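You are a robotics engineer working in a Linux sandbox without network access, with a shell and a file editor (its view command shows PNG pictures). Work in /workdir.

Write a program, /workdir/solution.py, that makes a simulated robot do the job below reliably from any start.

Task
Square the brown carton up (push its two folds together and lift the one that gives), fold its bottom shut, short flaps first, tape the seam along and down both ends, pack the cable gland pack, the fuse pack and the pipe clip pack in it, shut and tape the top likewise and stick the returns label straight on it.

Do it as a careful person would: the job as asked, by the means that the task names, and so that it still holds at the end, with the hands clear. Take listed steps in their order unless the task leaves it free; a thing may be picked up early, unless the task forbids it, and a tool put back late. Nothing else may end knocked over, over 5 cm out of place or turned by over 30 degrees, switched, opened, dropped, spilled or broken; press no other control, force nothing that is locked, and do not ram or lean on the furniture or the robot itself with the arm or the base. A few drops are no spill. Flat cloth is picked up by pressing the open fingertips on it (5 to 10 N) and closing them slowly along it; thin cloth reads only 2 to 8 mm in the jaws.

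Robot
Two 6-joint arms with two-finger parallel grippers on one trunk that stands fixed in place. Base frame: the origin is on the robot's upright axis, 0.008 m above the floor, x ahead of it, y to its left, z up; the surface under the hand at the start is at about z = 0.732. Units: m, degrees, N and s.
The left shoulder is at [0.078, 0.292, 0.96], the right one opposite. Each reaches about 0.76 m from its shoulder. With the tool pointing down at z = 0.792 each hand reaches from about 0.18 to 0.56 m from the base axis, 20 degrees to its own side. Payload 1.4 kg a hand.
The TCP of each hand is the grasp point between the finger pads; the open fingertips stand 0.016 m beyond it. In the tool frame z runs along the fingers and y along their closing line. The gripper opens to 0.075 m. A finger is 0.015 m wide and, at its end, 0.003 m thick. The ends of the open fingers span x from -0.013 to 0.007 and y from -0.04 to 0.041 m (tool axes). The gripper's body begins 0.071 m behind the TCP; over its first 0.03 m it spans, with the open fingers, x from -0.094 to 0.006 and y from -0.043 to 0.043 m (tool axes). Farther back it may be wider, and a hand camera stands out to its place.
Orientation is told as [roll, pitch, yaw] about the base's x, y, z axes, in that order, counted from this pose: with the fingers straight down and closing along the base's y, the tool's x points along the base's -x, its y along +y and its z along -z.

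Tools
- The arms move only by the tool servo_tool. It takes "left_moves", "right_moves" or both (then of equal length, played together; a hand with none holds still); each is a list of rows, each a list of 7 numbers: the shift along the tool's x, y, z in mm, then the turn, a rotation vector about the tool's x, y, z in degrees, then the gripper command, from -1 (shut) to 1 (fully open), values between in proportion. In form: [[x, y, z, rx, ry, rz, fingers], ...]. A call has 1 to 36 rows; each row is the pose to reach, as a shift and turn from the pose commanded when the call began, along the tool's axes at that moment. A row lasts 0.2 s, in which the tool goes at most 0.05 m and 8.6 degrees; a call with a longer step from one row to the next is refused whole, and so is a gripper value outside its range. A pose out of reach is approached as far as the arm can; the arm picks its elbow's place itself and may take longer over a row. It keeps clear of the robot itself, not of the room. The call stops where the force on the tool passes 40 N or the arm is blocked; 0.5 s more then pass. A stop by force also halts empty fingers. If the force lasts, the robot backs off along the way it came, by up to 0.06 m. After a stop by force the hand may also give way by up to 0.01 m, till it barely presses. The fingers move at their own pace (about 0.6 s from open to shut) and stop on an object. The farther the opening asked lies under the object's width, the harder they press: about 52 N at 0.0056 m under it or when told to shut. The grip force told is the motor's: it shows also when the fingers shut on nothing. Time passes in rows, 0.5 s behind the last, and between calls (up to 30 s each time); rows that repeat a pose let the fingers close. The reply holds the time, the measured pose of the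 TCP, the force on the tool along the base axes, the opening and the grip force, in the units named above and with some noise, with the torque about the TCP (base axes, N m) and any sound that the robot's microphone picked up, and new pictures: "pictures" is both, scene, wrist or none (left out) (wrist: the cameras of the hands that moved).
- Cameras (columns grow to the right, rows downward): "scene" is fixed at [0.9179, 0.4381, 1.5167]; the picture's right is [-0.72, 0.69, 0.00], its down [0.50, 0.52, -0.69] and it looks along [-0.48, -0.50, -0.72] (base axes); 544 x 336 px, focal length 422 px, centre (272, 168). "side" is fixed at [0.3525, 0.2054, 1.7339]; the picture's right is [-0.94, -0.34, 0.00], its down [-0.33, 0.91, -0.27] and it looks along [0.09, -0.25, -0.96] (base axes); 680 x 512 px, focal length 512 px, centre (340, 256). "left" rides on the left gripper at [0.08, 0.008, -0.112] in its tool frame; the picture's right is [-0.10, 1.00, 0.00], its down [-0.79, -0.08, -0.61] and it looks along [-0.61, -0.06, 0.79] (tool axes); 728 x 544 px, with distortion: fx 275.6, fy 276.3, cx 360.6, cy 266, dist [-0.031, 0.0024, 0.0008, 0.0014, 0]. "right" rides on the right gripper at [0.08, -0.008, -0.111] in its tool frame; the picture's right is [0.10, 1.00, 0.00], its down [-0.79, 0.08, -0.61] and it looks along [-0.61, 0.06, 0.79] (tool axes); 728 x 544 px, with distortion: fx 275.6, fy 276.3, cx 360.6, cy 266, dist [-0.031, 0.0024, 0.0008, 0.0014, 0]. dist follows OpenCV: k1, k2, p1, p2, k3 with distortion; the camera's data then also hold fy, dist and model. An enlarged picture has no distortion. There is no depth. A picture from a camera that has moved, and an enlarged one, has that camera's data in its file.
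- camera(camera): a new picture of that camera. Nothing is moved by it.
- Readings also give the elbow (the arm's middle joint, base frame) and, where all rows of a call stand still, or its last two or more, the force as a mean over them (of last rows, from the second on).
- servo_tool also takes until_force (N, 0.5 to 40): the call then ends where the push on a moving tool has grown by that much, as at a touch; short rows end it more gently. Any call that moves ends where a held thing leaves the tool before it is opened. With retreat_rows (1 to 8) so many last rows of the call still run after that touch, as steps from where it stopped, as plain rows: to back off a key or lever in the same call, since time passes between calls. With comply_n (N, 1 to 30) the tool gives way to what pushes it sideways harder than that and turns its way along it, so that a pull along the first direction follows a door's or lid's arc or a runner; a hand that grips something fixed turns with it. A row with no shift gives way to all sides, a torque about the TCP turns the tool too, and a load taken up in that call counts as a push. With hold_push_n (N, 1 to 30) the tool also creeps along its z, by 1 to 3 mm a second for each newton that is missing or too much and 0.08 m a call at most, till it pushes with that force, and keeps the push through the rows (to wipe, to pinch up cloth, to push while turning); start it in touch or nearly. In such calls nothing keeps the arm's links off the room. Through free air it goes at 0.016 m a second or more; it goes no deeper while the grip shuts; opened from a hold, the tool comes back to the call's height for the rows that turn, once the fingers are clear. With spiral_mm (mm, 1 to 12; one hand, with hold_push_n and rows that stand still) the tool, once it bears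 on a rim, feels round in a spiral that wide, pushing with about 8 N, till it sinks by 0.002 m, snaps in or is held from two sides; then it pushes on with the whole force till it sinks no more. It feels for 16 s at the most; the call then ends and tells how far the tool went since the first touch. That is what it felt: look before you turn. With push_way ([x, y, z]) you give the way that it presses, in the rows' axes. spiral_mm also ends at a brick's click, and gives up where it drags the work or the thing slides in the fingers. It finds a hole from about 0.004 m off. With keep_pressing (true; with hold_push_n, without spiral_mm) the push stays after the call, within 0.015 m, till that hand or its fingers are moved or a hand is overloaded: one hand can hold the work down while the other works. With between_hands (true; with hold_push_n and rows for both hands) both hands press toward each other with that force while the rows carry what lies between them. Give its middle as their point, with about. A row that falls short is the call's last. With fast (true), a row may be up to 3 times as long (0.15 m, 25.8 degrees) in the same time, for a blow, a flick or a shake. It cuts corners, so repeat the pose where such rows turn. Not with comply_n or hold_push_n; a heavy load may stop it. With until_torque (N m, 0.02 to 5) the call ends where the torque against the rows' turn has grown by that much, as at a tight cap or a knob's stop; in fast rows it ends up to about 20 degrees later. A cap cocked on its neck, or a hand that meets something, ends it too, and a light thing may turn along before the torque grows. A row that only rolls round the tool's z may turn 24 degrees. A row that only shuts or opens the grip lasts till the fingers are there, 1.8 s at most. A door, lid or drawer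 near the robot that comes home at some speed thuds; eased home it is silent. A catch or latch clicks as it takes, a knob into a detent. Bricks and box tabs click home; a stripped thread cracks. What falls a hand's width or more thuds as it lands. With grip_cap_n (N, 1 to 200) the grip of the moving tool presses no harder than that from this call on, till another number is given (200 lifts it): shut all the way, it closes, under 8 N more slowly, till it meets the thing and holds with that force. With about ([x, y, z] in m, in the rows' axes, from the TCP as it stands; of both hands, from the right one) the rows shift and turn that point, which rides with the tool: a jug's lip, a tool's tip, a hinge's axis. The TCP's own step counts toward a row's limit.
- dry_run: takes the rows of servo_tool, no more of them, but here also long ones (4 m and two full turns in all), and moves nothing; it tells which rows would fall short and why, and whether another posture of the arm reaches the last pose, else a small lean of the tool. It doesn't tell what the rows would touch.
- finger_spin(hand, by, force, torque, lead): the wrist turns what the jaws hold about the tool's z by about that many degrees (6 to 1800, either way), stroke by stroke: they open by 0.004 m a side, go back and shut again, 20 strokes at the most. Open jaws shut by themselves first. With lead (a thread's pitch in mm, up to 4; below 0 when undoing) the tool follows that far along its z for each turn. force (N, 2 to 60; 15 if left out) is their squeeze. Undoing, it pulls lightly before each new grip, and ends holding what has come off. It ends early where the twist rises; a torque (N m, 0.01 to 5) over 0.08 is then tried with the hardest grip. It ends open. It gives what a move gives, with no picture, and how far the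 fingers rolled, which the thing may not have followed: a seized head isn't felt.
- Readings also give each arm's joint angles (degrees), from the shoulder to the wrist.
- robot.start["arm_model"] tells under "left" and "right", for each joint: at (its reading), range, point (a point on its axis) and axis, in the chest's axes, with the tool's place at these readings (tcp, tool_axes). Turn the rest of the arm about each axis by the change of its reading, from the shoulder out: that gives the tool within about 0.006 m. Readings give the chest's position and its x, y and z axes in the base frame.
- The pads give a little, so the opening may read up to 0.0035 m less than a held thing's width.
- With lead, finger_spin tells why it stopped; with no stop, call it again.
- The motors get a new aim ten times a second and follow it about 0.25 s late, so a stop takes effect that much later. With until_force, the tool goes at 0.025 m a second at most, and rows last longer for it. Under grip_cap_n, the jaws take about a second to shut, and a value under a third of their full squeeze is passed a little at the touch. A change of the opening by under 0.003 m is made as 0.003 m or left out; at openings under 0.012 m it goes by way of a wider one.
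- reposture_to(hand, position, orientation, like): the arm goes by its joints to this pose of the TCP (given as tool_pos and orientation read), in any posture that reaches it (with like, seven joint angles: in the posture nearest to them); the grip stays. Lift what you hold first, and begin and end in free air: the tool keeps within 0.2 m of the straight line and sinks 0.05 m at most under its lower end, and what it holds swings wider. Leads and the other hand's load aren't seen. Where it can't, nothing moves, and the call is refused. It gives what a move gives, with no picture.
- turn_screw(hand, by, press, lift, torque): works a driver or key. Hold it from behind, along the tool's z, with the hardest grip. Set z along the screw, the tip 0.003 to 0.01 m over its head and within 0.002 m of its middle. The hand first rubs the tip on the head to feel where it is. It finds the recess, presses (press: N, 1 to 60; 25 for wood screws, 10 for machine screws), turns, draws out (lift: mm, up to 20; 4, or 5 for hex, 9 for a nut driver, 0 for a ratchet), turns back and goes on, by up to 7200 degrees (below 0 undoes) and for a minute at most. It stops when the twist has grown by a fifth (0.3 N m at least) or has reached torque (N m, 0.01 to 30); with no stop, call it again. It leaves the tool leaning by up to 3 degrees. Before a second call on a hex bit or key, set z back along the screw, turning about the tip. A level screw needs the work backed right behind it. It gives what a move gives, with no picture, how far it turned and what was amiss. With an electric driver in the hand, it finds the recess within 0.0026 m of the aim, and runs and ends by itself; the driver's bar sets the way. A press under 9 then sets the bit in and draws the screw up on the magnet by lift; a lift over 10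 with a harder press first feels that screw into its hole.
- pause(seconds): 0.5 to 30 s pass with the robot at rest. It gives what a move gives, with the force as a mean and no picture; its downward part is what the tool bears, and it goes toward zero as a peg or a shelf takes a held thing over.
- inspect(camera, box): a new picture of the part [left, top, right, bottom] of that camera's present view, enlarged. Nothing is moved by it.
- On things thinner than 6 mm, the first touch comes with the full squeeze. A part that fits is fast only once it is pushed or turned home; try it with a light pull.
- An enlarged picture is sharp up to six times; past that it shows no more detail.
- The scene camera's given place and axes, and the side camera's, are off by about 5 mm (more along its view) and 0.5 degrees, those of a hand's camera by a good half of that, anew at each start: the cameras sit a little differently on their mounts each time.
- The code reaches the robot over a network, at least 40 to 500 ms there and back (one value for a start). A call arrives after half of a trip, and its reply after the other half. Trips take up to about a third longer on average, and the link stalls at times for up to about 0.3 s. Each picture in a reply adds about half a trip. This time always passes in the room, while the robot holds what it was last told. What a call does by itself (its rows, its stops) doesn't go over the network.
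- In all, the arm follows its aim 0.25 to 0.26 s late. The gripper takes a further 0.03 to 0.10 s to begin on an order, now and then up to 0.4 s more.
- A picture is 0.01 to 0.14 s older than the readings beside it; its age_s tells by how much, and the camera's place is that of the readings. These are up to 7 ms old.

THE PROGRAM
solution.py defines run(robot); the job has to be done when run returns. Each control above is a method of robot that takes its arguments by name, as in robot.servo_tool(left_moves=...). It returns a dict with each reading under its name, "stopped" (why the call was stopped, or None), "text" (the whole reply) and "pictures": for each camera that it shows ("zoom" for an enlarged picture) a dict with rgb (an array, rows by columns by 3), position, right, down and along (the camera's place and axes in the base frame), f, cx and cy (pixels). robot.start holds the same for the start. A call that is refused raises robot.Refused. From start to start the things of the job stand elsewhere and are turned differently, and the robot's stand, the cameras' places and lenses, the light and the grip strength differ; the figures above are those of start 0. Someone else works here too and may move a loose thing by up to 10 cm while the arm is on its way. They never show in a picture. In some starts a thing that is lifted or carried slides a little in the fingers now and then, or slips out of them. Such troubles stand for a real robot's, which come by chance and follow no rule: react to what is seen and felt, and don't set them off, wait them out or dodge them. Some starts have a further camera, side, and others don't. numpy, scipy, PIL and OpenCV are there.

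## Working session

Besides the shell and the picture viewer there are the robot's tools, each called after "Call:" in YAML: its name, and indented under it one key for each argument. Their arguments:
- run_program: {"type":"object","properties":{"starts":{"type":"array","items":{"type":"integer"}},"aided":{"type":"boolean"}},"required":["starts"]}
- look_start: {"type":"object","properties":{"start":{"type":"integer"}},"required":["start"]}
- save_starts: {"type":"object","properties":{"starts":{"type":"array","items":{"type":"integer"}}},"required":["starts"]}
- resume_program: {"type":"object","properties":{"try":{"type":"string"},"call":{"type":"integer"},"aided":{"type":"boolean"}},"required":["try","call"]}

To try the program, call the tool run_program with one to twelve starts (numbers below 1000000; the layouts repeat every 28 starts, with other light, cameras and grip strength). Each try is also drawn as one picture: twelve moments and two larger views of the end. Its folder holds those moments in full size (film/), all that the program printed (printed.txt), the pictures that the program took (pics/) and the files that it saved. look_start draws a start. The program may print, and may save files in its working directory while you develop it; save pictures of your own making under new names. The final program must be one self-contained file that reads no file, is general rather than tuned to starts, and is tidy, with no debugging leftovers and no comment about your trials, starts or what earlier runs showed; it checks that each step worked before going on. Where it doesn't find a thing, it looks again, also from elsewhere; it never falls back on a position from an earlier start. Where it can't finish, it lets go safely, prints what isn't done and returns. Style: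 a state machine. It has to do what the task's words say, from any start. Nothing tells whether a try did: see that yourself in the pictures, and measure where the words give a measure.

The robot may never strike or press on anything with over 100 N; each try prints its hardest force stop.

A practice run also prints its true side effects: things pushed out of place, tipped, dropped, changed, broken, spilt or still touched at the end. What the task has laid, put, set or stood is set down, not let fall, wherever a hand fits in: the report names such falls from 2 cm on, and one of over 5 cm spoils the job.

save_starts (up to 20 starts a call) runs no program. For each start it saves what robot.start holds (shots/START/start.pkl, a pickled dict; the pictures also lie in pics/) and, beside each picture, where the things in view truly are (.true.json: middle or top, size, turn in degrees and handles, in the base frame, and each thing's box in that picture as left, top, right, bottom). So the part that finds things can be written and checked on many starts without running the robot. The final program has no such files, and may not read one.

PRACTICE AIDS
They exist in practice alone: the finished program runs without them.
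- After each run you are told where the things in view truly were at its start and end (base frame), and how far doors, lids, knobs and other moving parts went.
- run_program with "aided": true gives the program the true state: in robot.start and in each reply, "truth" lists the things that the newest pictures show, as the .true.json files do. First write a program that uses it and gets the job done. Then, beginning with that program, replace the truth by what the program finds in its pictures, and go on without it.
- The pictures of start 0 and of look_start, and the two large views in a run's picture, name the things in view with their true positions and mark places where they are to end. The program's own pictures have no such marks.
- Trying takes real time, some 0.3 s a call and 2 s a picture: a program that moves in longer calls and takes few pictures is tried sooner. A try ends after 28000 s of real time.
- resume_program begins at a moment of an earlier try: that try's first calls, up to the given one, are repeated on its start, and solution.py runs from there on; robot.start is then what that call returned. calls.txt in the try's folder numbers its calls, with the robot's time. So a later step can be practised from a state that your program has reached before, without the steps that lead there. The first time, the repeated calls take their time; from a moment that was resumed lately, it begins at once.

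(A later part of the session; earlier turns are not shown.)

```bash
cd /workdir && cat step1.py
```

```text
# ---------------------------------------------------------------- taking things up and putting them down

Holds = namedtuple('Holds', 'taken held cost')


def backed(poses, by=0.06):
    return poses @ pose(-by * Z)


def way_out(arm, by=0.06):
    """A pose back along the fingers, or more upward where the arm's limits are in the way."""
    poses = np.array([shifted(arm.goal, by * unit(up * Z - arm.goal[:3, 2])) for up in (0, 0.5, 1, 2, 4)])
    return poses[np.minimum(arm.leeway(poses), 2).argmax()]


def pack_holds(pack, tilts=range(-60, 61, 10), along=0.0, rolls=(-20, -10, 0, 10, 20)):
    """Ways to take a pack across its width. Taken with the jaws askew, it rights itself between them."""
    ways = [(yaw, tilt, roll) for yaw in (0, 180) for tilt in tilts for roll in rolls]
    tip = max(0.006, pack.size[2] - 0.024) * Z
    held = np.array([at(tip + along * cos(yaw) * X, rot(Z, yaw) @ rot(Y, tilt) @ DOWN)[0] for yaw, tilt, _ in ways])
    taken = np.array([shifted(turned(T, tip, X, roll), max(0, 0.04 * sin(abs(roll)) + 0.003 - tip[2]) * Z)
                      for T, (_, _, roll) in zip(held, ways)])
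    return Holds(taken, held, np.array([(tilt / 50) ** 2 + (roll / 400 / pack.size[2]) ** 2 for _, tilt, roll in ways]))


def plan_carry(arm, thing, holds, spots, around, cost=0.0):
    """How to take a thing and where of the spots to put it: the tool in its frame, taking and holding, and the spot."""
    gap = thing.load.gap
    taking = rate_holds(arm, thing.T @ holds.taken, around, gap, holds.cost)
    good = np.flatnonzero(taking < taking.min() + 2.5)
    putting = rate_holds(arm, (spots[:, None] @ holds.held[good]).reshape(-1, 4, 4), around, gap,
                         np.add.outer(cost + np.zeros(len(spots)), taking[good]).ravel())
    spot, k = divmod(putting.argmin(), len(good))
    return holds.taken[good[k]], holds.held[good[k]], spots[spot]


def plan_aside(arm, packer, room, pack, work, claimed, around):
    """A plan for an arm to put a pack clear of the claimed space, where it is easy to take for packing."""
    spots = places(np.arange(0.2, 0.74, 0.02), np.arange(-0.06, 0.66 if arm is packer else 0.1, 0.02), range(-75, 76, 15), room.z)
    outline = grid((-0.05, -0.04), (0.05, 0.04), 0.02, 0.01).reshape(-1, 3)
    free = np.minimum(spacing(spots, outline, around[1:] + claimed), room.inset(spots[:, :3, 3]) - 0.05)
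    good = free > 0.008
    holds, later = pack_holds(pack, (-40, -50, -60), rolls=[0]), room.around(pack) + [Block(work, (0.23, 0.16, 0.36))] * (arm is packer)
    cost = rate_holds(packer, (spots[good][:, None] @ holds.held[:3]).reshape(-1, 4, 4), later, OPEN,
                      np.add.outer(2 * np.exp(-free[good] / 0.02), [0, 0.4, 2]).ravel()).reshape(-1, 3).min(1)
    best = np.argsort(cost)[:min(120, np.isfinite(cost).sum())]
    spots = np.concatenate([spots[good][best] @ pose(R=rot(Z, turn)) for turn in (0, 180)])
    return plan_carry(arm, pack, pack_holds(pack), spots, around, np.tile(cost[best], 2))


# ---------------------------------------------------------------- squaring the carton and standing it up

LYING, SQUEEZE = pose((-0.02, 0, 0.079), rot(X, 90)), 7
# Steps of opening the carton: the angle at its corners, the push between its folds, and the push of each hand downward.
OPENING = [((18,), 20, (5, 0)), ((26,), 16, (4, 0)), ((34,), 13, (4, 0)), ((45,), 9, (4, 0)), ((57,), 6, (4, 0)), ((70,), 5, (3, 0))]


def at_folds(corner, roll=0.0, foot=0.035, off=0.0, slants=(0, 0), gap=0.011):
    """The two tools at the folds of the opening carton, in the frame of the flat one. The carton is opened by
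    `corner` and rolled about its lowest hinge, which lies at `foot`. While it is flat the trailing fingers stand
    on the table, which puts the leading ones at the height of the folds."""
    hinge = np.array([foot, 0, BOARD])
    folds = hinge + LENGTH * (sin(roll) * Z - cos(roll) * X), hinge + WIDTH * (cos(corner - roll) * X + sin(corner - roll) * Z)
    across, notched = unit(folds[1] - folds[0]), ramp(corner, 20, 70)
    left = rot(Z, slants[0] / 3) @ rot(X, slants[0]) @ rot(Y, -np.interp(corner, [30, 70, 140], [20, 35, 48]))
    right = rot(X, slants[1]) @ rot(Y, np.interp(corner, [0, 70, 140], [25, 50, 58]))
    return (at(folds[0] - (0.003 + off) * across, left @ aim(-Z, x=-Y), TIP + [0.005, -0.003, 0])[0],
            at(folds[1] + (0.002 - 0.006 * notched + off) * across, right @ aim(-Z, x=-Y), TIP + [0.005, (0.003 + gap / 2) * (1 - notched), 0])[0])


def overfolded(corner):
    """The roll that keeps the folds level while the carton is folded past square, and where its foot is then."""
    return corner, 0.6 * max(0, corner - 70), np.interp(corner, [70, 140], [0.035, 0.06])


def stand_path(carton, work):
    """The carton on its way to stand at the work place, with its seam level. Hanging by its flap it droops, so
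    it is turned a little past upright."""
    B, path = carton.B, []
    turn = wrap(heading(work[:, 0]) - heading(B[:, 0]))
    roll = heading((B[:3, :3].T @ rot(Z, -turn) @ work[:3, 1])[1:])
    for t, past, lift in ((0, 0, 0), (0.25, 0, 0.015), (0.5, 0, 0.025), (0.8, 0, 0.025), (1, 6, 0.02), (1, 3.5, 0)):
        R = rot(Z, turn * t) @ B[:3, :3] @ rot(X, roll * t - past)
        foot = min(R[2] @ (0, y, z) for y in (-0.079, 0.079) for z in carton.ends())
        path.append(pose((*blend(B, work, t)[:2, 3], work[2, 3] + lift - foot), R))


def plan_stand(arm, path, corner, around):
    """The tool holds the upper long flap along the path. It comes at it a little from above."""
    ways, choices = [], np.array([(slant, dip) for slant in range(-60, 1, 10) for dip in (12, 20)])
    for slant, dip in choices:
        poses = path @ flap_frame(pose(), 1, 0, corner) @ pose((0, 0.075 * cos(corner), 0.057), rot(X, slant) @ aim(-Z, x=Y))
        poses[0] = turned(poses[0], poses[0, :3, 3], path[0, :3, 0], -dip)
        ways.append([shifted(poses[0], 0.05 * path[0, :3, 2]), *poses, backed(poses[-1], 0.07)])
    return Options(arm, ways, [around] * len(ways[0]), 0.05, (choices[:, 0] / 50) ** 2 + (choices[:, 1] - 12) / 6).best()


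def overreach(spots):
    """How much farther places are from the left shoulder than suits its hand."""
    return np.linalg.norm(spots[..., :2, 3] - [0.078, 0.292], axis=-1) - 0.585


def plan_place(room):
    """Where the carton is best stood to be worked on: clear of the table's edge, and within the left hand's reach."""
    spots = places(np.arange(0.38, 0.55, 0.005), np.arange(-0.2, -0.02, 0.005), (-42, -44, -46), room.z)
    off = (spots[:, :2, 3] - [0.435, -0.09]) / [0.03, 0.04]
    cost = dot(off, off) + ((heading(spots[:, :, 0].T) - np.interp(spots[:, 0, 3], [0.45, 0.51], [-46, -42])) / 2) ** 2
    outline = rim(0.228, 0.158, 0.03)
    for thing, wanted in ((room.leaflet, 0.06), (room.label, 0.08)):
        cost += np.exp((wanted - spacing(spots, outline, [thing.block()])) / 0.02)
    cost += np.exp((0.135 - room.inset(spots[:, :3, 3])) / 0.015)
    return spots[(cost + np.exp(overreach(spots) / 0.005)).argmin()]


def rate_squaring(arms, spots, around):
    """For each place of the flat carton, the cost of squaring it there and the slants of the two tools."""
    slants = np.arange(0, 31, 10)
    stages = np.array([[at_folds(*stage, slants=(slant, slant)) for stage in
                        ((FLAT, 0, 0.035, 0.012), (70,), overfolded(135), (85, 0, 0.09, 0.03))] for slant in slants])
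    costs = np.array([Options(arm, (spots[:, None, None] @ stages[:, :, k]).reshape(-1, 4, 4, 4), [around[1:]] * 4, 0.015,
                              np.tile((slants / 22) ** 2, len(spots)), 5000, False).rating.reshape(len(spots), -1)
                      for k, arm in enumerate(arms)])
    return costs.min(2).sum(0), slants[costs.argmin(2)].T


def plan_layout(arms, room, work):
    """The path along which the flat carton is slid to where it can be squared and stood up (one pose if it lies
    there), and the points of the table that all this claims."""
    F, around = room.flat.T, room.around(*room.packs)
    things = [thing.block() for thing in (room.leaflet, room.label, room.gun)]
    outline, overhang = rim(0.374, 0.253, 0.01), [Block(room.label.T, (0.076, 0.114, 1))]
    claim = np.vstack([outline, rim(0.5, 0.08, 0.01)])
    spots = places(work[0, 3] + np.arange(-0.08, 0.07, 0.02), np.arange(-0.24, 0.05, 0.02), range(-110, -59, 10), room.z)
    free = np.minimum(spacing(spots, outline, things), spacing(spots, outline, overhang))
    spots = np.array([F, *spots[(free > 0.02) & (room.inset(spots[:, :3, 3]) > 0.12)]])
    cost = rate_squaring(arms, spots, around)[0] + [2 * (T != F).any() + np.dot(apart(T, F), [5, 0.02]) for T in spots]
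    cost += 1.5 * sum(spacing(spots, claim, [pack.block()]) < 0.015 for pack in room.packs)
    least, best = min(0.012, spacing(F, outline, things) - 0.002), (np.inf,)
    for k in np.argsort(cost):
        if cost[k] >= best[0]:
            break
        stand = stand_path(Carton(spots[k] @ LYING), work)
        slides = [np.array([shifted(blend(F, spots[k], t), -swerve * np.sqrt(4 * t * (1 - t)) * room.edge[:3, 0])
                            for t in np.linspace(0, 1, 7 if k else 1)]) for swerve in (0, 0.03, 0.06)]
        slides = [path for path in slides if spacing(path, outline, things).min() > least]
        with suppress(Setback):
            total = (cost[k] + plan_stand(arms[0], stand, 90, around).cost
                     + np.exp((0.012 - spacing(stand, cuboid((0.25, 0.158, 0.253)), around[1:])) / 0.008).sum())
            if slides and total < best[0]:
                points = [app(T, outline) for T in slides[0]] + [app(spots[k], claim), app(work, grid((-0.2, -0.12), (0.2, 0.12), 0.04, 0.01))]
                best = total, slides[0], np.vstack([p.reshape(-1, 3) for p in points])
    if len(best) == 1:
        raise Setback('there is no room to square the carton')
    return best[1:]


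def plan_slide(arms, path, choices, obstacles):
    """Each arm has a choice of points to press on, the best one first."""
    R, off = gripping(-Z, 61)
    options = [Options(arm, np.concatenate([at([app(T, point) for T in path] + [app(path[0], point + 0.03 * Z)], R) for point in points]),
                       [obstacles] * (len(path) + 1), 0, np.add.outer(range(len(points)), 2 * off).ravel())
               for arm, points in zip(arms, choices)]
    return [plan._replace(poses=plan.poses[:-1]) for plan in (together(*options) if len(arms) == 2 else [options[0].best()])]


def plan_lift(arms, carton, there, pivot, high, around):
    """Two fingertips on the end walls are an axle. It turns the carton just off the table, then goes up, and comes down
    forward so that a hanging edge does not dig in. Returns the axle's path and the arms' plans."""
    first, last = (pose(app(T, pivot), rot(Z, heading(T[:, 0]))) for T in (carton.B, there))
    low, before = first[2, 3] + 0.003, last @ pose(-0.5 * (high - last[2, 3]) * Y)
    path = [first] * 2 + [shifted(T, (z - T[2, 3]) * Z) for T, z in ((first, low), (before, low), (before, high))] + [last] * 2
    swing = [blend(inv(first) @ carton.B @ pose(pivot), inv(last) @ there @ pose(pivot), t) @ inv(pose(pivot)) for t in np.linspace(0, 1, 5)]
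    scenes = [around + [block for B in swing[:1 if k < 4 else 5] for block in carton.at(T @ B).blocks()] for k, T in enumerate(path)]
    options = []
    for arm, contact in zip(arms, (TIP, TIP + 0.008 * X)):
        R, off = gripping(arm.sign * (first + last)[:3, 0], 68)
        poses = at([app(T, -arm.sign * (0.115 + gap) * X) for T, gap in zip(path, (0.025, 0, 0, 0, 0, 0, 0.025))], R, contact)
        free = arm.leeway(arm.pressing(poses[:, 1:-1], arm.sign * SQUEEZE * first[:3, 0])).min(1)
        options.append(Options(arm, poses, scenes, 0, 2 * off + 3 * np.exp(-free.clip(-20) / 3)))
    return path, together(*options)


def plan_shove(arms, carton, there, around):
    """One fingertip pushes low on a wall, so that the carton slides and turns toward a pose. Returns the plan and the arm."""
    B, found = carton.B, []
    up, half = B[2, :3].round(), np.array([0.114, 0.079, 0.05])
    wanted = np.r_[(there - B)[:2, 3], 0.3 * np.radians(wrap(heading(there[:, 0]) - heading(B[:, 0])))]
    for out, along, arm in product([out for out in (X, -X, Y, -Y) if not out @ up], (-0.8, 0, 0.8), arms):
        lever, push = B[:3, :3] @ (half * (out + along * cross(up, out))), -B[:3, :3] @ out
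        spin = cross(lever, push)[2] / (0.1 ** 2 + lever @ lever)
        motion = np.r_[(push - spin * cross(Z, lever))[:2], 0.3 * spin]
        length = min(0.05, wanted @ motion / (motion @ motion))
        if length > 0.005:
            R, off = gripping(push, 61)
            poses = at([B[:3, 3] + lever - 0.04 * Z + d * push for d in (-0.025, length)], R)
            with suppress(Setback):
                cost = 2 * off + 200 * np.linalg.norm(wanted - length * motion)
                found.append((Options(arm, poses, [around + carton.blocks(), around], 0, cost).best(), arm))
    if not found:
        raise Setback('the carton is out of reach')
    return min(found, key=lambda way: way[0].cost)


def plan_topple(arms, room, thing, around):
    """A fingertip pushes over a thing that stands on edge: the gun onto its plate, a pack onto either face.
    A low one would only slide, so it is rolled over by its top. Returns the plan and the arm."""
    thick, found = thing.size[2], []
    middle = app(thing.T, [*thing.pieces[0].mean(0)[:2], thick / 2])
    top = middle + (middle[2] - room.z) * Z
    for side, arm in product([-1] if thing is room.gun else [-1, 1], arms):
        push = side * thing.T[:3, 2]
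        landing = middle + 0.06 * push
        tight = np.exp((0.04 - min(room.inset(landing), *(o.distance(landing) for o in around[1:]))) / 0.02)
        if top[2] - room.z > 2 * thick:
            (R, off), stroke = leaning(push, 112), [(-0.025 - thick / 2, -0.011), (0.008 + 0.4 * thick, -0.011)]
        else:
            (R, off), stroke = gripping(unit(-Z - 0.3 * push), 50), [(0.004, 0.025), (0.004, -0.006), (0.055, -0.013), (0.055, 0.025)]
        poses = at([top + along * push + up * Z for along, up in stroke], R)
        with suppress(Setback):
            found.append((Options(arm, poses, [around + [thing.block()]] + [around] * (len(stroke) - 1), 0, 2 * off + tight).best(), arm))
    if not found:
        raise Setback('the %s is out of reach' % thing.name)
    return min(found, key=lambda way: way[0].cost)


def in_reach(arm, room, thing, holds, worst=5):
    with suppress(Setback):
        return rate_holds(arm, thing.T @ holds.taken, room.around(thing), thing.load.gap, holds.cost).min() < worst


def rate_holds(arm, poses, around, gap, cost):
    return Options(arm, np.stack([backed(poses), poses], 1), [around] * 2, gap, cost).rating


def plan_draw(arm, room, thing, obstacles):
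    """A straight path that brings a thing nearer to an arm."""
    home = np.array([0.35, 0.3, room.z] if arm.sign > 0 else [0.42, -0.45, thing.T[2, 3]]) - thing.T[:3, 3]
    paths = np.array([[shifted(thing.T, t * rot(Z, turn) @ unit(home)) for t in np.linspace(0, length, 6)]
                      for turn in range(-60, 61, 10) for length in (0.06, 0.1, 0.14, 0.18)])
    ends = paths[:, -1, :3, 3]
    free = np.minimum(spacing(paths[:, 1:], rim(*thing.size[:2], 0) + thing.middle, obstacles).min(1), room.inset(ends) - 0.05)
    return paths[(np.linalg.norm(ends - thing.T[:3, 3] - home, axis=1) + 0.1 * np.exp(-free / 0.01)).argmin()]
```

Call:
run_program:
  starts: [410,411,416,417]
  aided: true

```text
start 410: the program ran to its end; ended at 650 s after 471 calls; force stops 1, the hardest at 40 N; side effects: none; picture: runs/148_start410/film.png
truly, at the start (base frame, m): cable gland pack middle [0.405, 0.27, 0.768], turned -130.0 degrees; brown carton inside top [0.434, -0.101, 0.827], turned -102.0 degrees; fuse pack middle [0.537, 0.034, 0.758], turned 172.0 degrees; pipe clip pack middle [0.553, 0.306, 0.767], turned -66.0 degrees; returns label middle [0.634, 0.128, 0.823], turned -102.0 degrees; brown carton front bottom flap middle [0.391, -0.093, 0.75], turned to 0.0 degrees (shut 90.0, open 0.0); brown carton left bottom flap middle [0.402, -0.059, 0.757], turned to 0.0 degrees (shut 90.0, open 0.0); brown carton back bottom flap middle [0.361, -0.24, 0.759], turned to 0.0 degrees (shut 90.0, open 0.0); brown carton left wall middle [0.485, -0.076, 0.757], turned to 2.0 degrees (shut 90.0, open 0.0); brown carton right bottom flap middle [0.358, -0.275, 0.753], turned to -0.0 degrees (shut 90.0, open 0.0); brown carton back wall middle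 [0.448, -0.257, 0.759], turned to 178.0 degrees (shut 90.0, open 0.0); brown carton right wall middle [0.441, -0.292, 0.753], turned to 2.0 degrees (shut 90.0, open 0.0); brown carton left top flap middle [0.568, -0.093, 0.757], turned to 0.0 degrees (shut 90.0, open 0.0); brown carton front top flap middle [0.565, -0.128, 0.75], turned to 0.0 degrees (shut 90.0, open 0.0); brown carton back top flap middle [0.535, -0.275, 0.759], turned to 0.0 degrees (shut 90.0, open 0.0); brown carton right top flap middle [0.524, -0.309, 0.753], turned to -0.0 degrees (shut 90.0, open 0.0)
truly, at the end (base frame, m): brown carton middle [0.495, -0.034, 0.801], turned -44.0 degrees; cable gland pack middle [0.5, -0.093, 0.776], turned 130.0 degrees; brown carton inside top [0.442, -0.089, 0.756], turned -44.0 degrees; fuse pack middle [0.48, -0.126, 0.805], turned 134.0 degrees; pipe clip pack middle [0.453, -0.147, 0.775], turned -41.0 degrees; returns label middle [0.634, 0.128, 0.823], turned -102.0 degrees; brown carton back top flap middle [0.392, -0.148, 0.89], turned to 0.2 degrees (shut 90.0, open 0.0); brown carton right top flap middle [0.524, -0.169, 0.886], turned to 0.0 degrees (shut 90.0, open 0.0); brown carton front top flap middle [0.496, -0.033, 0.89], turned to -1.4 degrees (shut 90.0, open 0.0); brown carton back wall middle [0.392, -0.148, 0.801], turned to 92.4 degrees (shut 90.0, open 0.0); brown carton left top flap middle [0.364, -0.013, 0.886], turned to 0.0 degrees (shut 90.0, open 0.0); brown carton right wall middle [0.524, -0.169, 0.801], turned to 87.6 degrees (shut 90.0, open 0.0); brown carton right bottom flap middle [0.495, -0.143, 0.754], turned to 89.9 degrees (shut 90.0, open 0.0); brown carton back bottom flap middle [0.419, -0.121, 0.75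], turned to 90.2 degrees (shut 90.0, open 0.0); brown carton left wall middle [0.364, -0.013, 0.801], turned to 87.6 degrees (shut 90.0, open 0.0); brown carton front bottom flap middle [0.468, -0.061, 0.75], turned to 90.2 degrees (shut 90.0, open 0.0)
truly, parts that move: brown carton front bottom flap turns from 90 (shut) to 0 (open) degrees: 0 at the start, -2.4 to 90.3 on the way, 90.2 at the end; brown carton left bottom flap turns from 90 (shut) to 0 (open) degrees: 0 at the start, 0 to 112.3 on the way, 89.9 at the end; brown carton back bottom flap turns from 90 (shut) to 0 (open) degrees: 0 at the start, -8.1 to 90.3 on the way, 90.2 at the end; brown carton left wall turns from 90 (shut) to 0 (open) degrees: 2 at the start, 2 to 135 on the way, 87.6 at the end; brown carton right bottom flap turns from 90 (shut) to 0 (open) degrees: -0 at the start, -0 to 116.5 on the way, 89.9 at the end; brown carton back wall turns from 90 (shut) to 0 (open) degrees: 178 at the start, 45 to 178 on the way, 92.4 at the end; brown carton right wall turns from 90 (shut) to 0 (open) degrees: 2 at the start, 2 to 135 on the way, 87.6 at the end; brown carton left top flap turns from 90 (shut) to 0 (open) degrees: 0 at the start, 0 to 0 on the way, 0 at the end

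start 411: the program ran to its end; ended at 723 s after 479 calls; force stops 0; side effects: none; picture: runs/148_start411/film.png
truly, at the start (base frame, m): brown carton middle [0.483, -0.108, 0.738], turned -93.0 degrees; cable gland pack middle [0.333, 0.147, 0.756], turned -81.0 degrees; brown carton inside top [0.438, -0.106, 0.815], turned -93.0 degrees; fuse pack middle [0.45, 0.123, 0.746], turned -141.0 degrees; pipe clip pack middle [0.387, 0.307, 0.755], turned -129.0 degrees; returns label middle [0.557, 0.201, 0.811], turned -91.0 degrees; brown carton front bottom flap middle [0.394, -0.104, 0.738], turned to 0.0 degrees (shut 90.0, open 0.0); brown carton back bottom flap middle [0.387, -0.254, 0.747], turned to 0.0 degrees (shut 90.0, open 0.0); brown carton left bottom flap middle [0.399, -0.069, 0.744], turned to 0.0 degrees (shut 90.0, open 0.0); brown carton right bottom flap middle [0.389, -0.289, 0.741], turned to -0.0 degrees (shut 90.0, open 0.0); brown carton back wall middle [0.476, -0.258, 0.747], turned to 178.0 degrees (shut 90.0, open 0.0); brown carton left wall middle [0.484, -0.073, 0.744], turned to 2.0 degrees (shut 90.0, open 0.0); brown carton right wall middle [0.474, -0.293, 0.741], turned to 2.0 degrees (shut 90.0, open 0.0); brown carton front top flap middle [0.571, -0.112, 0.738], turned to 0.0 degrees (shut 90.0, open 0.0); brown carton back top flap middle [0.565, -0.262, 0.747], turned to 0.0 degrees (shut 90.0, open 0.0); brown carton left top flap middle [0.569, -0.077, 0.744], turned to 0.0 degrees (shut 90.0, open 0.0)
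truly, at the end (base frame, m): brown carton middle [0.48, -0.035, 0.789], turned -45.0 degrees; cable gland pack middle [0.488, -0.096, 0.763], turned -47.0 degrees; brown carton inside top [0.425, -0.09, 0.744], turned -45.0 degrees; fuse pack middle [0.462, -0.13, 0.793], turned 135.0 degrees; pipe clip pack middle [0.439, -0.147, 0.762], turned 137.0 degrees; returns label middle [0.557, 0.201, 0.811], turned -91.0 degrees; brown carton back top flap middle [0.375, -0.148, 0.877], turned to -0.2 degrees (shut 90.0, open 0.0); brown carton right top flap middle [0.507, -0.171, 0.874], turned to -0.0 degrees (shut 90.0, open 0.0); brown carton front top flap middle [0.48, -0.035, 0.877], turned to -1.4 degrees (shut 90.0, open 0.0); brown carton back wall middle [0.375, -0.148, 0.789], turned to 92.5 degrees (shut 90.0, open 0.0); brown carton left top flap middle [0.348, -0.013, 0.874], turned to -0.0 degrees (shut 90.0, open 0.0); brown carton right wall middle [0.506, -0.171, 0.789], turned to 87.5 degrees (shut 90.0, open 0.0); brown carton right bottom flap middle [0.479, -0.145, 0.742], turned to 89.9 degrees (shut 90.0, open 0.0); brown carton back bottom flap middle [0.402, -0.121, 0.738], turned to 90.2 degrees (shut 90.0, open 0.0); brown carton left wall middle [0.348, -0.013, 0.789], turned to 87.5 degrees (shut 90.0, open 0.0); brown carton front bottom flap middle [0.453, -0.062, 0.738], turned to 90.2 degrees (shut 90.0, open 0.0)
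truly, parts that move: brown carton front bottom flap turns from 90 (shut) to 0 (open) degrees: 0 at the start, 0 to 90.3 on the way, 90.2 at the end; brown carton back bottom flap turns from 90 (shut) to 0 (open) degrees: 0 at the start, -7.6 to 90.3 on the way, 90.2 at the end; brown carton left bottom flap turns from 90 (shut) to 0 (open) degrees: 0 at the start, 0 to 111.6 on the way, 89.9 at the end; brown carton right bottom flap turns from 90 (shut) to 0 (open) degrees: -0 at the start, -0 to 113.1 on the way, 89.9 at the end; brown carton back wall turns from 90 (shut) to 0 (open) degrees: 178 at the start, 45 to 178 on the way, 92.5 at the end; brown carton left wall turns from 90 (shut) to 0 (open) degrees: 2 at the start, 2 to 135 on the way, 87.5 at the end; brown carton right wall turns from 90 (shut) to 0 (open) degrees: 2 at the start, 2 to 135 on the way, 87.5 at the end; brown carton front top flap turns from 90 (shut) to 0 (open) degrees: 0 at the start, -7.8 to 2.2 on the way, -1.4 at the end

start 416: the program ran to its end; ended at 798 s after 536 calls; force stops 0; side effects: none; picture: runs/148_start416/film.png
truly, at the start (base frame, m): brown carton middle [0.454, -0.152, 0.743], turned -105.0 degrees; cable gland pack middle [0.397, 0.109, 0.761], turned 42.0 degrees; brown carton inside top [0.41, -0.141, 0.82], turned -105.0 degrees; fuse pack middle [0.518, 0.081, 0.751], turned -155.0 degrees; pipe clip pack middle [0.602, 0.24, 0.76], turned 135.0 degrees; returns label middle [0.697, 0.076, 0.817], turned -109.0 degrees; brown carton left bottom flap middle [0.38, -0.097, 0.75], turned to 0.0 degrees (shut 90.0, open 0.0); brown carton front bottom flap middle [0.368, -0.13, 0.743], turned to 0.0 degrees (shut 90.0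, open 0.0); brown carton back bottom flap middle [0.329, -0.275, 0.752], turned to 0.0 degrees (shut 90.0, open 0.0); brown carton left wall middle [0.463, -0.119, 0.75], turned to 2.0 degrees (shut 90.0, open 0.0); brown carton right bottom flap middle [0.324, -0.31, 0.746], turned to -0.0 degrees (shut 90.0, open 0.0); brown carton back wall middle [0.415, -0.297, 0.752], turned to 178.0 degrees (shut 90.0, open 0.0); brown carton right wall middle [0.406, -0.332, 0.746], turned to 2.0 degrees (shut 90.0, open 0.0); brown carton left top flap middle [0.545, -0.14, 0.75], turned to 0.0 degrees (shut 90.0, open 0.0); brown carton front top flap middle [0.539, -0.175, 0.743], turned to 0.0 degrees (shut 90.0, open 0.0); brown carton back top flap middle [0.501, -0.32, 0.752], turned to 0.0 degrees (shut 90.0, open 0.0)
truly, at the end (base frame, m): brown carton middle [0.496, -0.04, 0.794], turned -45.0 degrees; cable gland pack middle [0.502, -0.1, 0.769], turned -51.0 degrees; brown carton inside top [0.441, -0.094, 0.749], turned -45.0 degrees; fuse pack middle [0.477, -0.13, 0.798], turned 134.0 degrees; pipe clip pack middle [0.454, -0.153, 0.768], turned 139.0 degrees; returns label middle [0.697, 0.076, 0.817], turned -109.0 degrees; brown carton back top flap middle [0.392, -0.153, 0.883], turned to 0.3 degrees (shut 90.0, open 0.0); brown carton right top flap middle [0.523, -0.176, 0.879], turned to 0.0 degrees (shut 90.0, open 0.0); brown carton front top flap middle [0.496, -0.04, 0.883], turned to -1.4 degrees (shut 90.0, open 0.0); brown carton back wall middle [0.391, -0.153, 0.794], turned to 92.6 degrees (shut 90.0, open 0.0); brown carton left top flap middle [0.365, -0.018, 0.879], turned to 0.8 degrees (shut 90.0, open 0.0); brown carton right wall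 middle [0.522, -0.176, 0.794], turned to 87.4 degrees (shut 90.0, open 0.0); brown carton right bottom flap middle [0.494, -0.15, 0.747], turned to 89.8 degrees (shut 90.0, open 0.0); brown carton back bottom flap middle [0.419, -0.126, 0.743], turned to 90.2 degrees (shut 90.0, open 0.0); brown carton left wall middle [0.365, -0.017, 0.794], turned to 87.4 degrees (shut 90.0, open 0.0); brown carton front bottom flap middle [0.469, -0.067, 0.743], turned to 90.2 degrees (shut 90.0, open 0.0)
truly, parts that move: brown carton left bottom flap turns from 90 (shut) to 0 (open) degrees: 0 at the start, 0 to 114.3 on the way, 89.8 at the end; brown carton front bottom flap turns from 90 (shut) to 0 (open) degrees: 0 at the start, -1.6 to 90.3 on the way, 90.2 at the end; brown carton back bottom flap turns from 90 (shut) to 0 (open) degrees: 0 at the start, -7.2 to 90.3 on the way, 90.2 at the end; brown carton left wall turns from 90 (shut) to 0 (open) degrees: 2 at the start, 2 to 135 on the way, 87.4 at the end; brown carton right bottom flap turns from 90 (shut) to 0 (open) degrees: -0 at the start, -0 to 118.7 on the way, 89.8 at the end; brown carton back wall turns from 90 (shut) to 0 (open) degrees: 178 at the start, 45 to 178 on the way, 92.6 at the end; brown carton right wall turns from 90 (shut) to 0 (open) degrees: 2 at the start, 2 to 135 on the way, 87.4 at the end; brown carton left top flap turns from 90 (shut) to 0 (open) degrees: 0 at the start, 0 to 0.8 on the way, 0.8 at the end

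start 417: the program ran to its end; ended at 511 s after 342 calls; force stops 0; side effects: none; picture: runs/148_start417/film.png
truly, at the start (base frame, m): brown carton middle [0.392, -0.165, 0.734], turned -102.0 degrees; cable gland pack middle [0.598, 0.221, 0.752], turned 178.0 degrees; brown carton inside top [0.348, -0.155, 0.811], turned -102.0 degrees; fuse pack middle [0.456, -0.01, 0.742], turned -13.0 degrees; pipe clip pack middle [0.581, 0.022, 0.751], turned 168.0 degrees; returns label middle [0.698, -0.005, 0.807], turned -101.0 degrees; brown carton back bottom flap middle [0.273, -0.293, 0.743], turned to 0.0 degrees (shut 90.0, open 0.0); brown carton front bottom flap middle [0.305, -0.146, 0.734], turned to 0.0 degrees (shut 90.0, open 0.0); brown carton back wall middle [0.36, -0.311, 0.743], turned to 178.0 degrees (shut 90.0, open 0.0); brown carton left bottom flap middle [0.316, -0.112, 0.741], turned to 0.0 degrees (shut 90.0, open 0.0); brown carton left wall middle [0.399, -0.13, 0.741], turned to 2.0 degrees (shut 90.0, open 0.0); brown carton back top flap middle [0.447, -0.33, 0.743], turned to 0.0 degrees (shut 90.0, open 0.0); brown carton front top flap middle [0.479, -0.183, 0.734], turned to 0.0 degrees (shut 90.0, open 0.0); brown carton left top flap middle [0.482, -0.148, 0.741], turned to 0.0 degrees (shut 90.0, open 0.0)
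truly, at the end (base frame, m): brown carton middle [0.395, -0.16, 0.859], turned -44.0 degrees; cable gland pack middle [0.598, 0.221, 0.752], turned 178.0 degrees; brown carton inside top [0.448, -0.105, 0.903], turned -44.0 degrees; fuse pack middle [0.524, 0.339, 0.742], turned 15.0 degrees; pipe clip pack middle [0.465, 0.202, 0.751], turned 106.0 degrees; returns label middle [0.698, -0.005, 0.807], turned -101.0 degrees; brown carton front bottom flap middle [0.416, -0.138, 0.932], turned to 53.0 degrees (shut 90.0, open 0.0); brown carton right bottom flap middle [0.504, -0.157, 0.906], turned to 88.8 degrees (shut 90.0, open 0.0); brown carton left bottom flap middle [0.396, -0.057, 0.906], turned to 88.8 degrees (shut 90.0, open 0.0); brown carton right wall middle [0.531, -0.185, 0.859], turned to 87.5 degrees (shut 90.0, open 0.0); brown carton back bottom flap middle [0.485, -0.076, 0.932], turned to 52.8 degrees (shut 90.0, open 0.0); brown carton front top flap middle [0.395, -0.159, 0.77], turned to 1.5 degrees (shut 90.0, open 0.0); brown carton left wall middle [0.37, -0.029, 0.859], turned to 87.5 degrees (shut 90.0, open 0.0); brown carton back wall middle [0.506, -0.054, 0.859], turned to 92.5 degrees (shut 90.0, open 0.0); brown carton right top flap middle [0.53, -0.184, 0.774], turned to 0.3 degrees (shut 90.0, open 0.0); brown carton left top flap middle [0.37, -0.029, 0.774], turned to 0.0 degrees (shut 90.0, open 0.0)
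truly, parts that move: brown carton back bottom flap turns from 90 (shut) to 0 (open) degrees: 0 at the start, -8.7 to 90.3 on the way, 52.8 at the end; brown carton front bottom flap turns from 90 (shut) to 0 (open) degrees: 0 at the start, -1.9 to 90.3 on the way, 53 at the end; brown carton back wall turns from 90 (shut) to 0 (open) degrees: 178 at the start, 45 to 178 on the way, 92.5 at the end; brown carton left bottom flap turns from 90 (shut) to 0 (open) degrees: 0 at the start, 0 to 115.6 on the way, 88.8 at the end; brown carton left wall turns from 90 (shut) to 0 (open) degrees: 2 at the start, 2 to 135 on the way, 87.5 at the end; brown carton back top flap turns from 90 (shut) to 0 (open) degrees: 0 at the start, 0 to 4.6 on the way, 0.4 at the end; brown carton front top flap turns from 90 (shut) to 0 (open) degrees: 0 at the start, -1.8 to 2.1 on the way, 1.5 at the end; brown carton left top flap turns from 90 (shut) to 0 (open) degrees: 0 at the start, 0 to 0 on the way, 0 at the end
```

```bash
cd /workdir && ./sm 148; cat lg; for s in 410 411 416 417; do echo == $s; grep '^=' runs/148_start$s/log.txt | awk '{printf "%s:%s ", $2,$3}'; echo; done
```

```text
410: take_gun@226 !STOP 238 row 1 (right hand): the force on the tool passed its limit at 40 N (the readings are from after the stop) | !SETBACK 239 an arm has been stopped [take_gun, fetch, grip, go, move, play, play] | END in fold_short_flaps@471 471 588s (2 events)
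411: END in fold_short_flaps@479 479 621s (0 events)
416: turn@363 !SETBACK 380 the carton has slipped from between the hands [turn, lift_by_walls, lead] | END in fold_short_flaps@536 536 671s (1 events)
417: start_tape@282 !STOP 283 row 36 (right hand): the held thing left the tool | !SETBACK 284 an arm has been stopped [start_tape, travel, go, move, play, play] | !RECOVER 312 Setback(the tape gun is not to be seen) [come_away, come_away, set_right, seek] | !RECOVER 325 Setback(the tape gun is out of reach) [come_away, come_away, set_right, plan_topple] | END in start_tape@282 342 483s (5 events)
#!/bin/bash
# lg RUN_start from to [drop pattern] : compact log
awk -v a=$2 -v b=$3 '{n=($1+0>0)?$1:$2; if(n+0>0) cur=n+0; if(cur>=a&&cur<=b) print}' runs/${1/_/_start}/log.txt | grep -vE "${4:-^$}" | sed -E "${S:-s/ # wall.*//}" | cut -c1-${W:-160}
== 410
0:survey 6:measure 53:arrange 77:square 109:stand 127:stand 127:turn_gun 144:fold_short_flaps 173:fold_long_flaps 226:take_gun 250:take_gun 263:cover 280:start_tape 299:finish_tape 328:park_gun 339:turn_over 339:turn 363:turn 363:stand 383:stand 383:take_pack 395:stow_pack 415:take_pack 426:stow_pack 444:take_pack 454:stow_pack 471:take_pack 471:fold_short_flaps end:471 
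== 411
0:survey 6:measure 53:arrange 92:square 124:stand 145:stand 145:turn_gun 167:fold_short_flaps 196:fold_long_flaps 248:take_gun 262:cover 279:start_tape 298:finish_tape 329:park_gun 343:turn_over 343:turn 368:turn 368:stand 386:stand 386:take_pack 399:stow_pack 417:take_pack 430:stow_pack 450:take_pack 462:stow_pack 479:take_pack 479:fold_short_flaps end:479 
== 416
0:survey 6:measure 52:arrange 102:square 134:stand 155:stand 155:turn_gun 174:fold_short_flaps 203:fold_long_flaps 257:take_gun 272:cover 290:start_tape 319:finish_tape 351:park_gun 363:turn_over 363:turn 384:turn 390:turn 415:turn 415:stand 433:stand 433:take_pack 448:stow_pack 467:take_pack 481:stow_pack 500:take_pack 517:stow_pack 536:take_pack 536:fold_short_flaps end:536 
== 417
0:survey 6:measure 52:arrange 100:square 132:stand 149:stand 149:turn_gun 171:fold_short_flaps 200:fold_long_flaps 251:take_gun 265:cover 282:start_tape end:342 
```

```bash
cd /workdir && S='s/wall [0-9]+ //; s/[a-z]+f=-?[0-9]+ ?//g' W=190 ./lg 148_416 363 415; echo; S='s/wall [0-9]+ //; s/[a-z]+f=-?[0-9]+ ?//g' W=190 ./lg 148_411 343 368 "travel"
```

```text
~ 363 tape gun True 2 share 0.82 ('361,-484', 39) ('334,-513,770', 39.0)
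= 363 turn_over 477s @436,-88,868 y-41 t90
= 363 turn 477s @436,-88,868 y-41 t90
  364 travel l 302,-23,861 e -0,1,-2 F -3,2,2 g 0 # @436,-88,868 y-41 t90 
  365 travel r 517,-206,857 e 1,1,2 F -2,-1,0 g 0 # @436,-88,868 y-41 t90 
~ 369 carton 0.767337807606264 4 share 0.77 434,-84,870 y-40.7 c91 0,0,0,0 # @436,-88,868 y-41 t90
  370 settle l 301,-21,860 e -0,2,-3 F -4,4,3 g 0 | r 516,-207,853 e -0,0,-3 F -1,-1,-0 g 0 # @436,-88,868 y-41 t90 
  371 settle l 302,-23,864 e 1,1,1 F -2,2,2 g 0 | r 513,-206,849 e -3,0,-6 F -2,-1,1 g 0 # @436,-88,868 y-41 t90 
  372 settle r 516,-207,857 e -0,-0,2 F -1,-1,1 g 0 # @436,-88,868 y-41 t90 
  373 lead l 321,-41,863 e -0,-1,1 F 2,-2,-2 g 0 | r 497,-193,854 e -0,-2,-1 F -1,0,1 g 0 # @438,-90,868 y-40 t90 
  374 lead l 322,-41,864 e 1,-2,1 F 4,-4,-2 g 0 | r 495,-191,855 e -2,-1,-0 F -2,2,1 g 0 # @438,-90,868 y-39 t90 
  375 lead l 323,-42,865 e 3,-2,2 F 5,-5,-1 g 0 | r 495,-190,856 e -2,0,1 F -5,5,1 g 0 # @436,-92,869 y-38 t91 
  376 lead l 324,-42,872 e 3,-2,6 F 5,-4,1 g 0 | r 495,-190,858 e -2,1,-1 F -5,4,1 g 0 # @436,-92,869 y-38 t91 
  377 lead l 365,2,871 e -1,-5,5 F 1,-2,3 g 0 | r 488,-190,858 e -1,1,-1 F -4,5,1 g 0 # @460,-80,870 y-55 t91 
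  378 lead l 369,4,943 e 3,-3,12 F 4,-6,-1 g 0 | r 488,-190,923 e -1,1,0 F -3,6,1 g 0 # @436,-94,885 y-60 t175 
  379 lead l 402,0,906 e 7,-24,44 F -1,2,0 g 0 | r 505,-155,855 e -12,18,0 F 0,1,0 g 0 # @440,-50,820 y-48 t180 
  380 lead l 392,36,905 e 14,-14,42 F -0,1,-4 g 0 | r 532,-197,858 e -1,1,3 F -1,-1,-0 g 0 # @430,-16,820 y-50 t180 
!SETBACK 380 the carton has slipped from between the hands ['turn:2456', 'lift_by_walls:2185', 'lead:2175']
turn: the carton has slipped from between the hands
  381 come_away l 392,36,905 e 14,-14,42 F -1,2,-4 g 0 | r 532,-197,858 e -1,1,3 F -1,-1,-0 g 0 # @430,-16,820 y-50 t180 
  382 travel r 305,-300,1022 e -2,-0,-0 F -0,-0,0 g 0 # @430,-16,820 y-50 t180 
  383 retrace l 392,36,905 e 14,-14,42 F -1,1,-4 g 0 # @430,-16,820 y-50 t180 
  384 travel l 308,300,1023 e 0,0,1 F -0,0,2 g 0 # @474,56,897 y-64 t180 
= 384 turn 504s @474,56,897 y-64 t180
  385 travel l 302,-22,861 e 0,1,-2 F -4,3,3 g 0 # @492,15,820 y-47 t180 
  386 travel r 516,-211,855 e 1,-2,-1 F 1,1,-1 g 0 # @492,15,820 y-47 t180 
~ 390 carton 0.0 4 share 0.36 434,-84,870 y-40.7 c91 0,0,0,0 # @492,15,820 y-47 t180
~ 390 carton 0.8228438228438228 4 share 0.82 488,19,822 y-46.7 c90 0,0,0,0 # @492,15,820 y-47 t180
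~ 390 carton 0.0 4 share 0.36 460,-70,870 y-58.6 c91 0,0,0,0 # @492,15,820 y-47 t180
= 390 turn 512s @492,15,820 y-47 t180
  391 travel l 389,116,861 e 2,-0,-1 F 0,0,-1 g 0 # @492,15,820 y-47 t180 
  392 travel r 587,-87,867 e 3,-1,-2 F 0,1,-1 g 0 # @492,15,820 y-47 t180 
~ 396 carton 0.7275 4 share 0.73 488,19,822 y-46.6 c90 0,0,0,0 # @492,15,820 y-47 t180
  397 settle r 581,-86,864 e -3,-0,-4 F 0,1,-0 g 0 # @492,15,820 y-47 t180 
  398 settle r 582,-86,865 e -2,0,-3 F 1,1,0 g 0 # @492,15,820 y-47 t180 
  399 settle r 584,-86,867 e 0,0,-1 F 1,1,0 g 0 # @492,15,820 y-47 t180 
  400 lead l 405,99,863 e 1,1,1 F 1,-2,-0 g 0 | r 567,-68,868 e 0,0,-1 F 0,1,-0 g 0 # @496,12,820 y-47 t180 
  401 lead l 407,99,861 e 3,1,-1 F 2,-3,0 g 0 | r 565,-67,868 e -2,1,0 F -2,3,-1 g 0 # @498,14,820 y-49 t180 
  402 lead l 410,99,861 e 6,1,-1 F 4,-5,0 g 0 | r 564,-66,869 e -2,2,1 F -5,5,-1 g 0 # @501,15,820 y-51 t180 
  403 lead l 408,99,862 e 4,1,-4 F 4,-5,1 g 0 | r 563,-66,871 e -4,2,0 F -5,5,-0 g 0 # @500,14,822 y-51 t179 
  404 lead l 386,21,865 e -2,0,-0 F 4,-7,0 g 0 | r 509,-169,871 e -6,4,-0 F -3,4,2 g 0 # @456,-80,822 y-58 t179 
  405 lead l 387,20,879 e -1,-0,0 F 4,-6,-0 g 0 | r 511,-168,882 e -4,5,-2 F -3,4,2 g 0 # @458,-80,832 y-58 t179 
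  406 lead l 397,22,868 e 3,-2,6 F 3,-4,0 g 0 | r 522,-166,871 e -0,2,3 F -3,6,1 g 0 # @470,-78,822 y-58 t179 
  407 lead l 396,23,866 e 2,-2,4 F 1,-1,0 g 0 | r 523,-167,867 e 1,2,-1 F -1,2,0 g 0 # @469,-77,820 y-58 t180 
  408 lead l 396,24,864 e 2,-1,2 F -0,0,0 g 0 | r 524,-169,867 e 2,-1,-1 F 0,0,0 g 0 # @469,-77,820 y-58 t180 
  409 lead l 380,46,861 e -1,-0,-2 F -1,1,0 g 0 | r 532,-189,870 e -3,1,2 F 0,-1,1 g 0 # @469,-77,820 y-58 t180 
  410 travel l 306,300,1021 e -1,-0,-1 F -1,1,4 g 0 # @469,-77,820 y-58 t180 
  411 travel r 309,-300,1021 e 2,-0,-1 F -0,-0,0 g 0 # @467,-74,897 y-58 t180 
~ 415 carton 0.8652575957727873 4 share 0.87 466,-72,822 y-57.8 c92 0,0,0,0 # @467,-74,897 y-58 t180
= 415 turn 541s @467,-74,897 y-58 t180
= 415 stand 541s @467,-74,897 y-58 t180

~ 343 tape gun True 3 share 0.82 ('426,-529', 38) ('404,-553,765', 40.0)
= 343 turn_over 466s @415,-88,863 y-42 t90
= 343 turn 467s @415,-88,863 y-42 t90
~ 349 carton 0.7349397590361446 4 share 0.73 409,-88,861 y-42.8 c92 0,0,0,0 # @415,-88,863 y-42 t90
  350 settle l 280,-21,854 e 1,1,-0 F -4,5,5 g 0 | r 495,-211,859 e 5,-1,-0 F 0,0,-1 g 0 # @415,-88,863 y-42 t90 
  351 settle r 489,-209,855 e -2,1,-5 F 0,-0,0 g 0 # @415,-88,863 y-42 t90 
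  352 settle r 489,-209,862 e -1,1,2 F 0,-0,0 g 0 # @415,-88,863 y-42 t90 
  353 lead l 297,-39,854 e -1,-0,-0 F 2,-3,-3 g 0 | r 473,-194,859 e 1,-1,-0 F 0,0,1 g 0 # @416,-88,863 y-42 t90 
  354 lead l 298,-39,854 e 0,-1,0 F 3,-3,-2 g 0 | r 470,-193,860 e -2,0,1 F -1,2,0 g 0 # @416,-89,863 y-42 t90 
  355 lead l 299,-40,856 e 2,-1,2 F 5,-5,-1 g 0 | r 470,-192,860 e -2,1,1 F -4,5,1 g 0 # @412,-91,863 y-40 t90 
  356 lead l 299,-42,862 e 1,-3,5 F 4,-3,2 g 0 | r 471,-192,863 e -2,1,-0 F -5,4,1 g 0 # @412,-92,865 y-39 t91 
  357 lead l 345,1,863 e -1,-5,6 F 1,-3,2 g 0 | r 475,-187,862 e 2,-0,-0 F -4,6,1 g 0 # @441,-76,864 y-52 t91 
  358 lead l 345,3,924 e -1,-3,2 F -0,-1,3 g 0 | r 473,-186,928 e -0,1,0 F -4,6,1 g 0 # @425,-89,881 y-56 t163 
  359 lead l 375,20,858 e 1,-5,4 F 3,-5,1 g 0 | r 504,-169,861 e 2,-0,2 F -4,6,0 g 0 # @447,-78,815 y-56 t180 
  360 lead l 375,21,856 e 0,-4,3 F 1,-1,0 g 0 | r 505,-169,861 e 3,-1,2 F -1,3,-0 g 0 # @447,-76,815 y-56 t180 
  361 lead l 375,24,853 e 0,-1,-0 F -0,0,-0 g 0 | r 508,-170,861 e 6,-1,2 F -0,1,-0 g 0 # @446,-76,815 y-56 t180 
  362 lead l 361,46,853 e -0,-0,-0 F -4,4,4 g 0 | r 514,-189,860 e -2,1,1 F 0,-0,1 g 0 # @446,-76,815 y-56 t180 
~ 368 carton 0.865546218487395 4 share 0.87 439,-77,813 y-56.2 c93 0,0,0,0 # @444,-73,892 y-56 t180
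= 368 turn 495s @444,-73,892 y-56 t180
= 368 stand 495s @444,-73,892 y-56 t180
```

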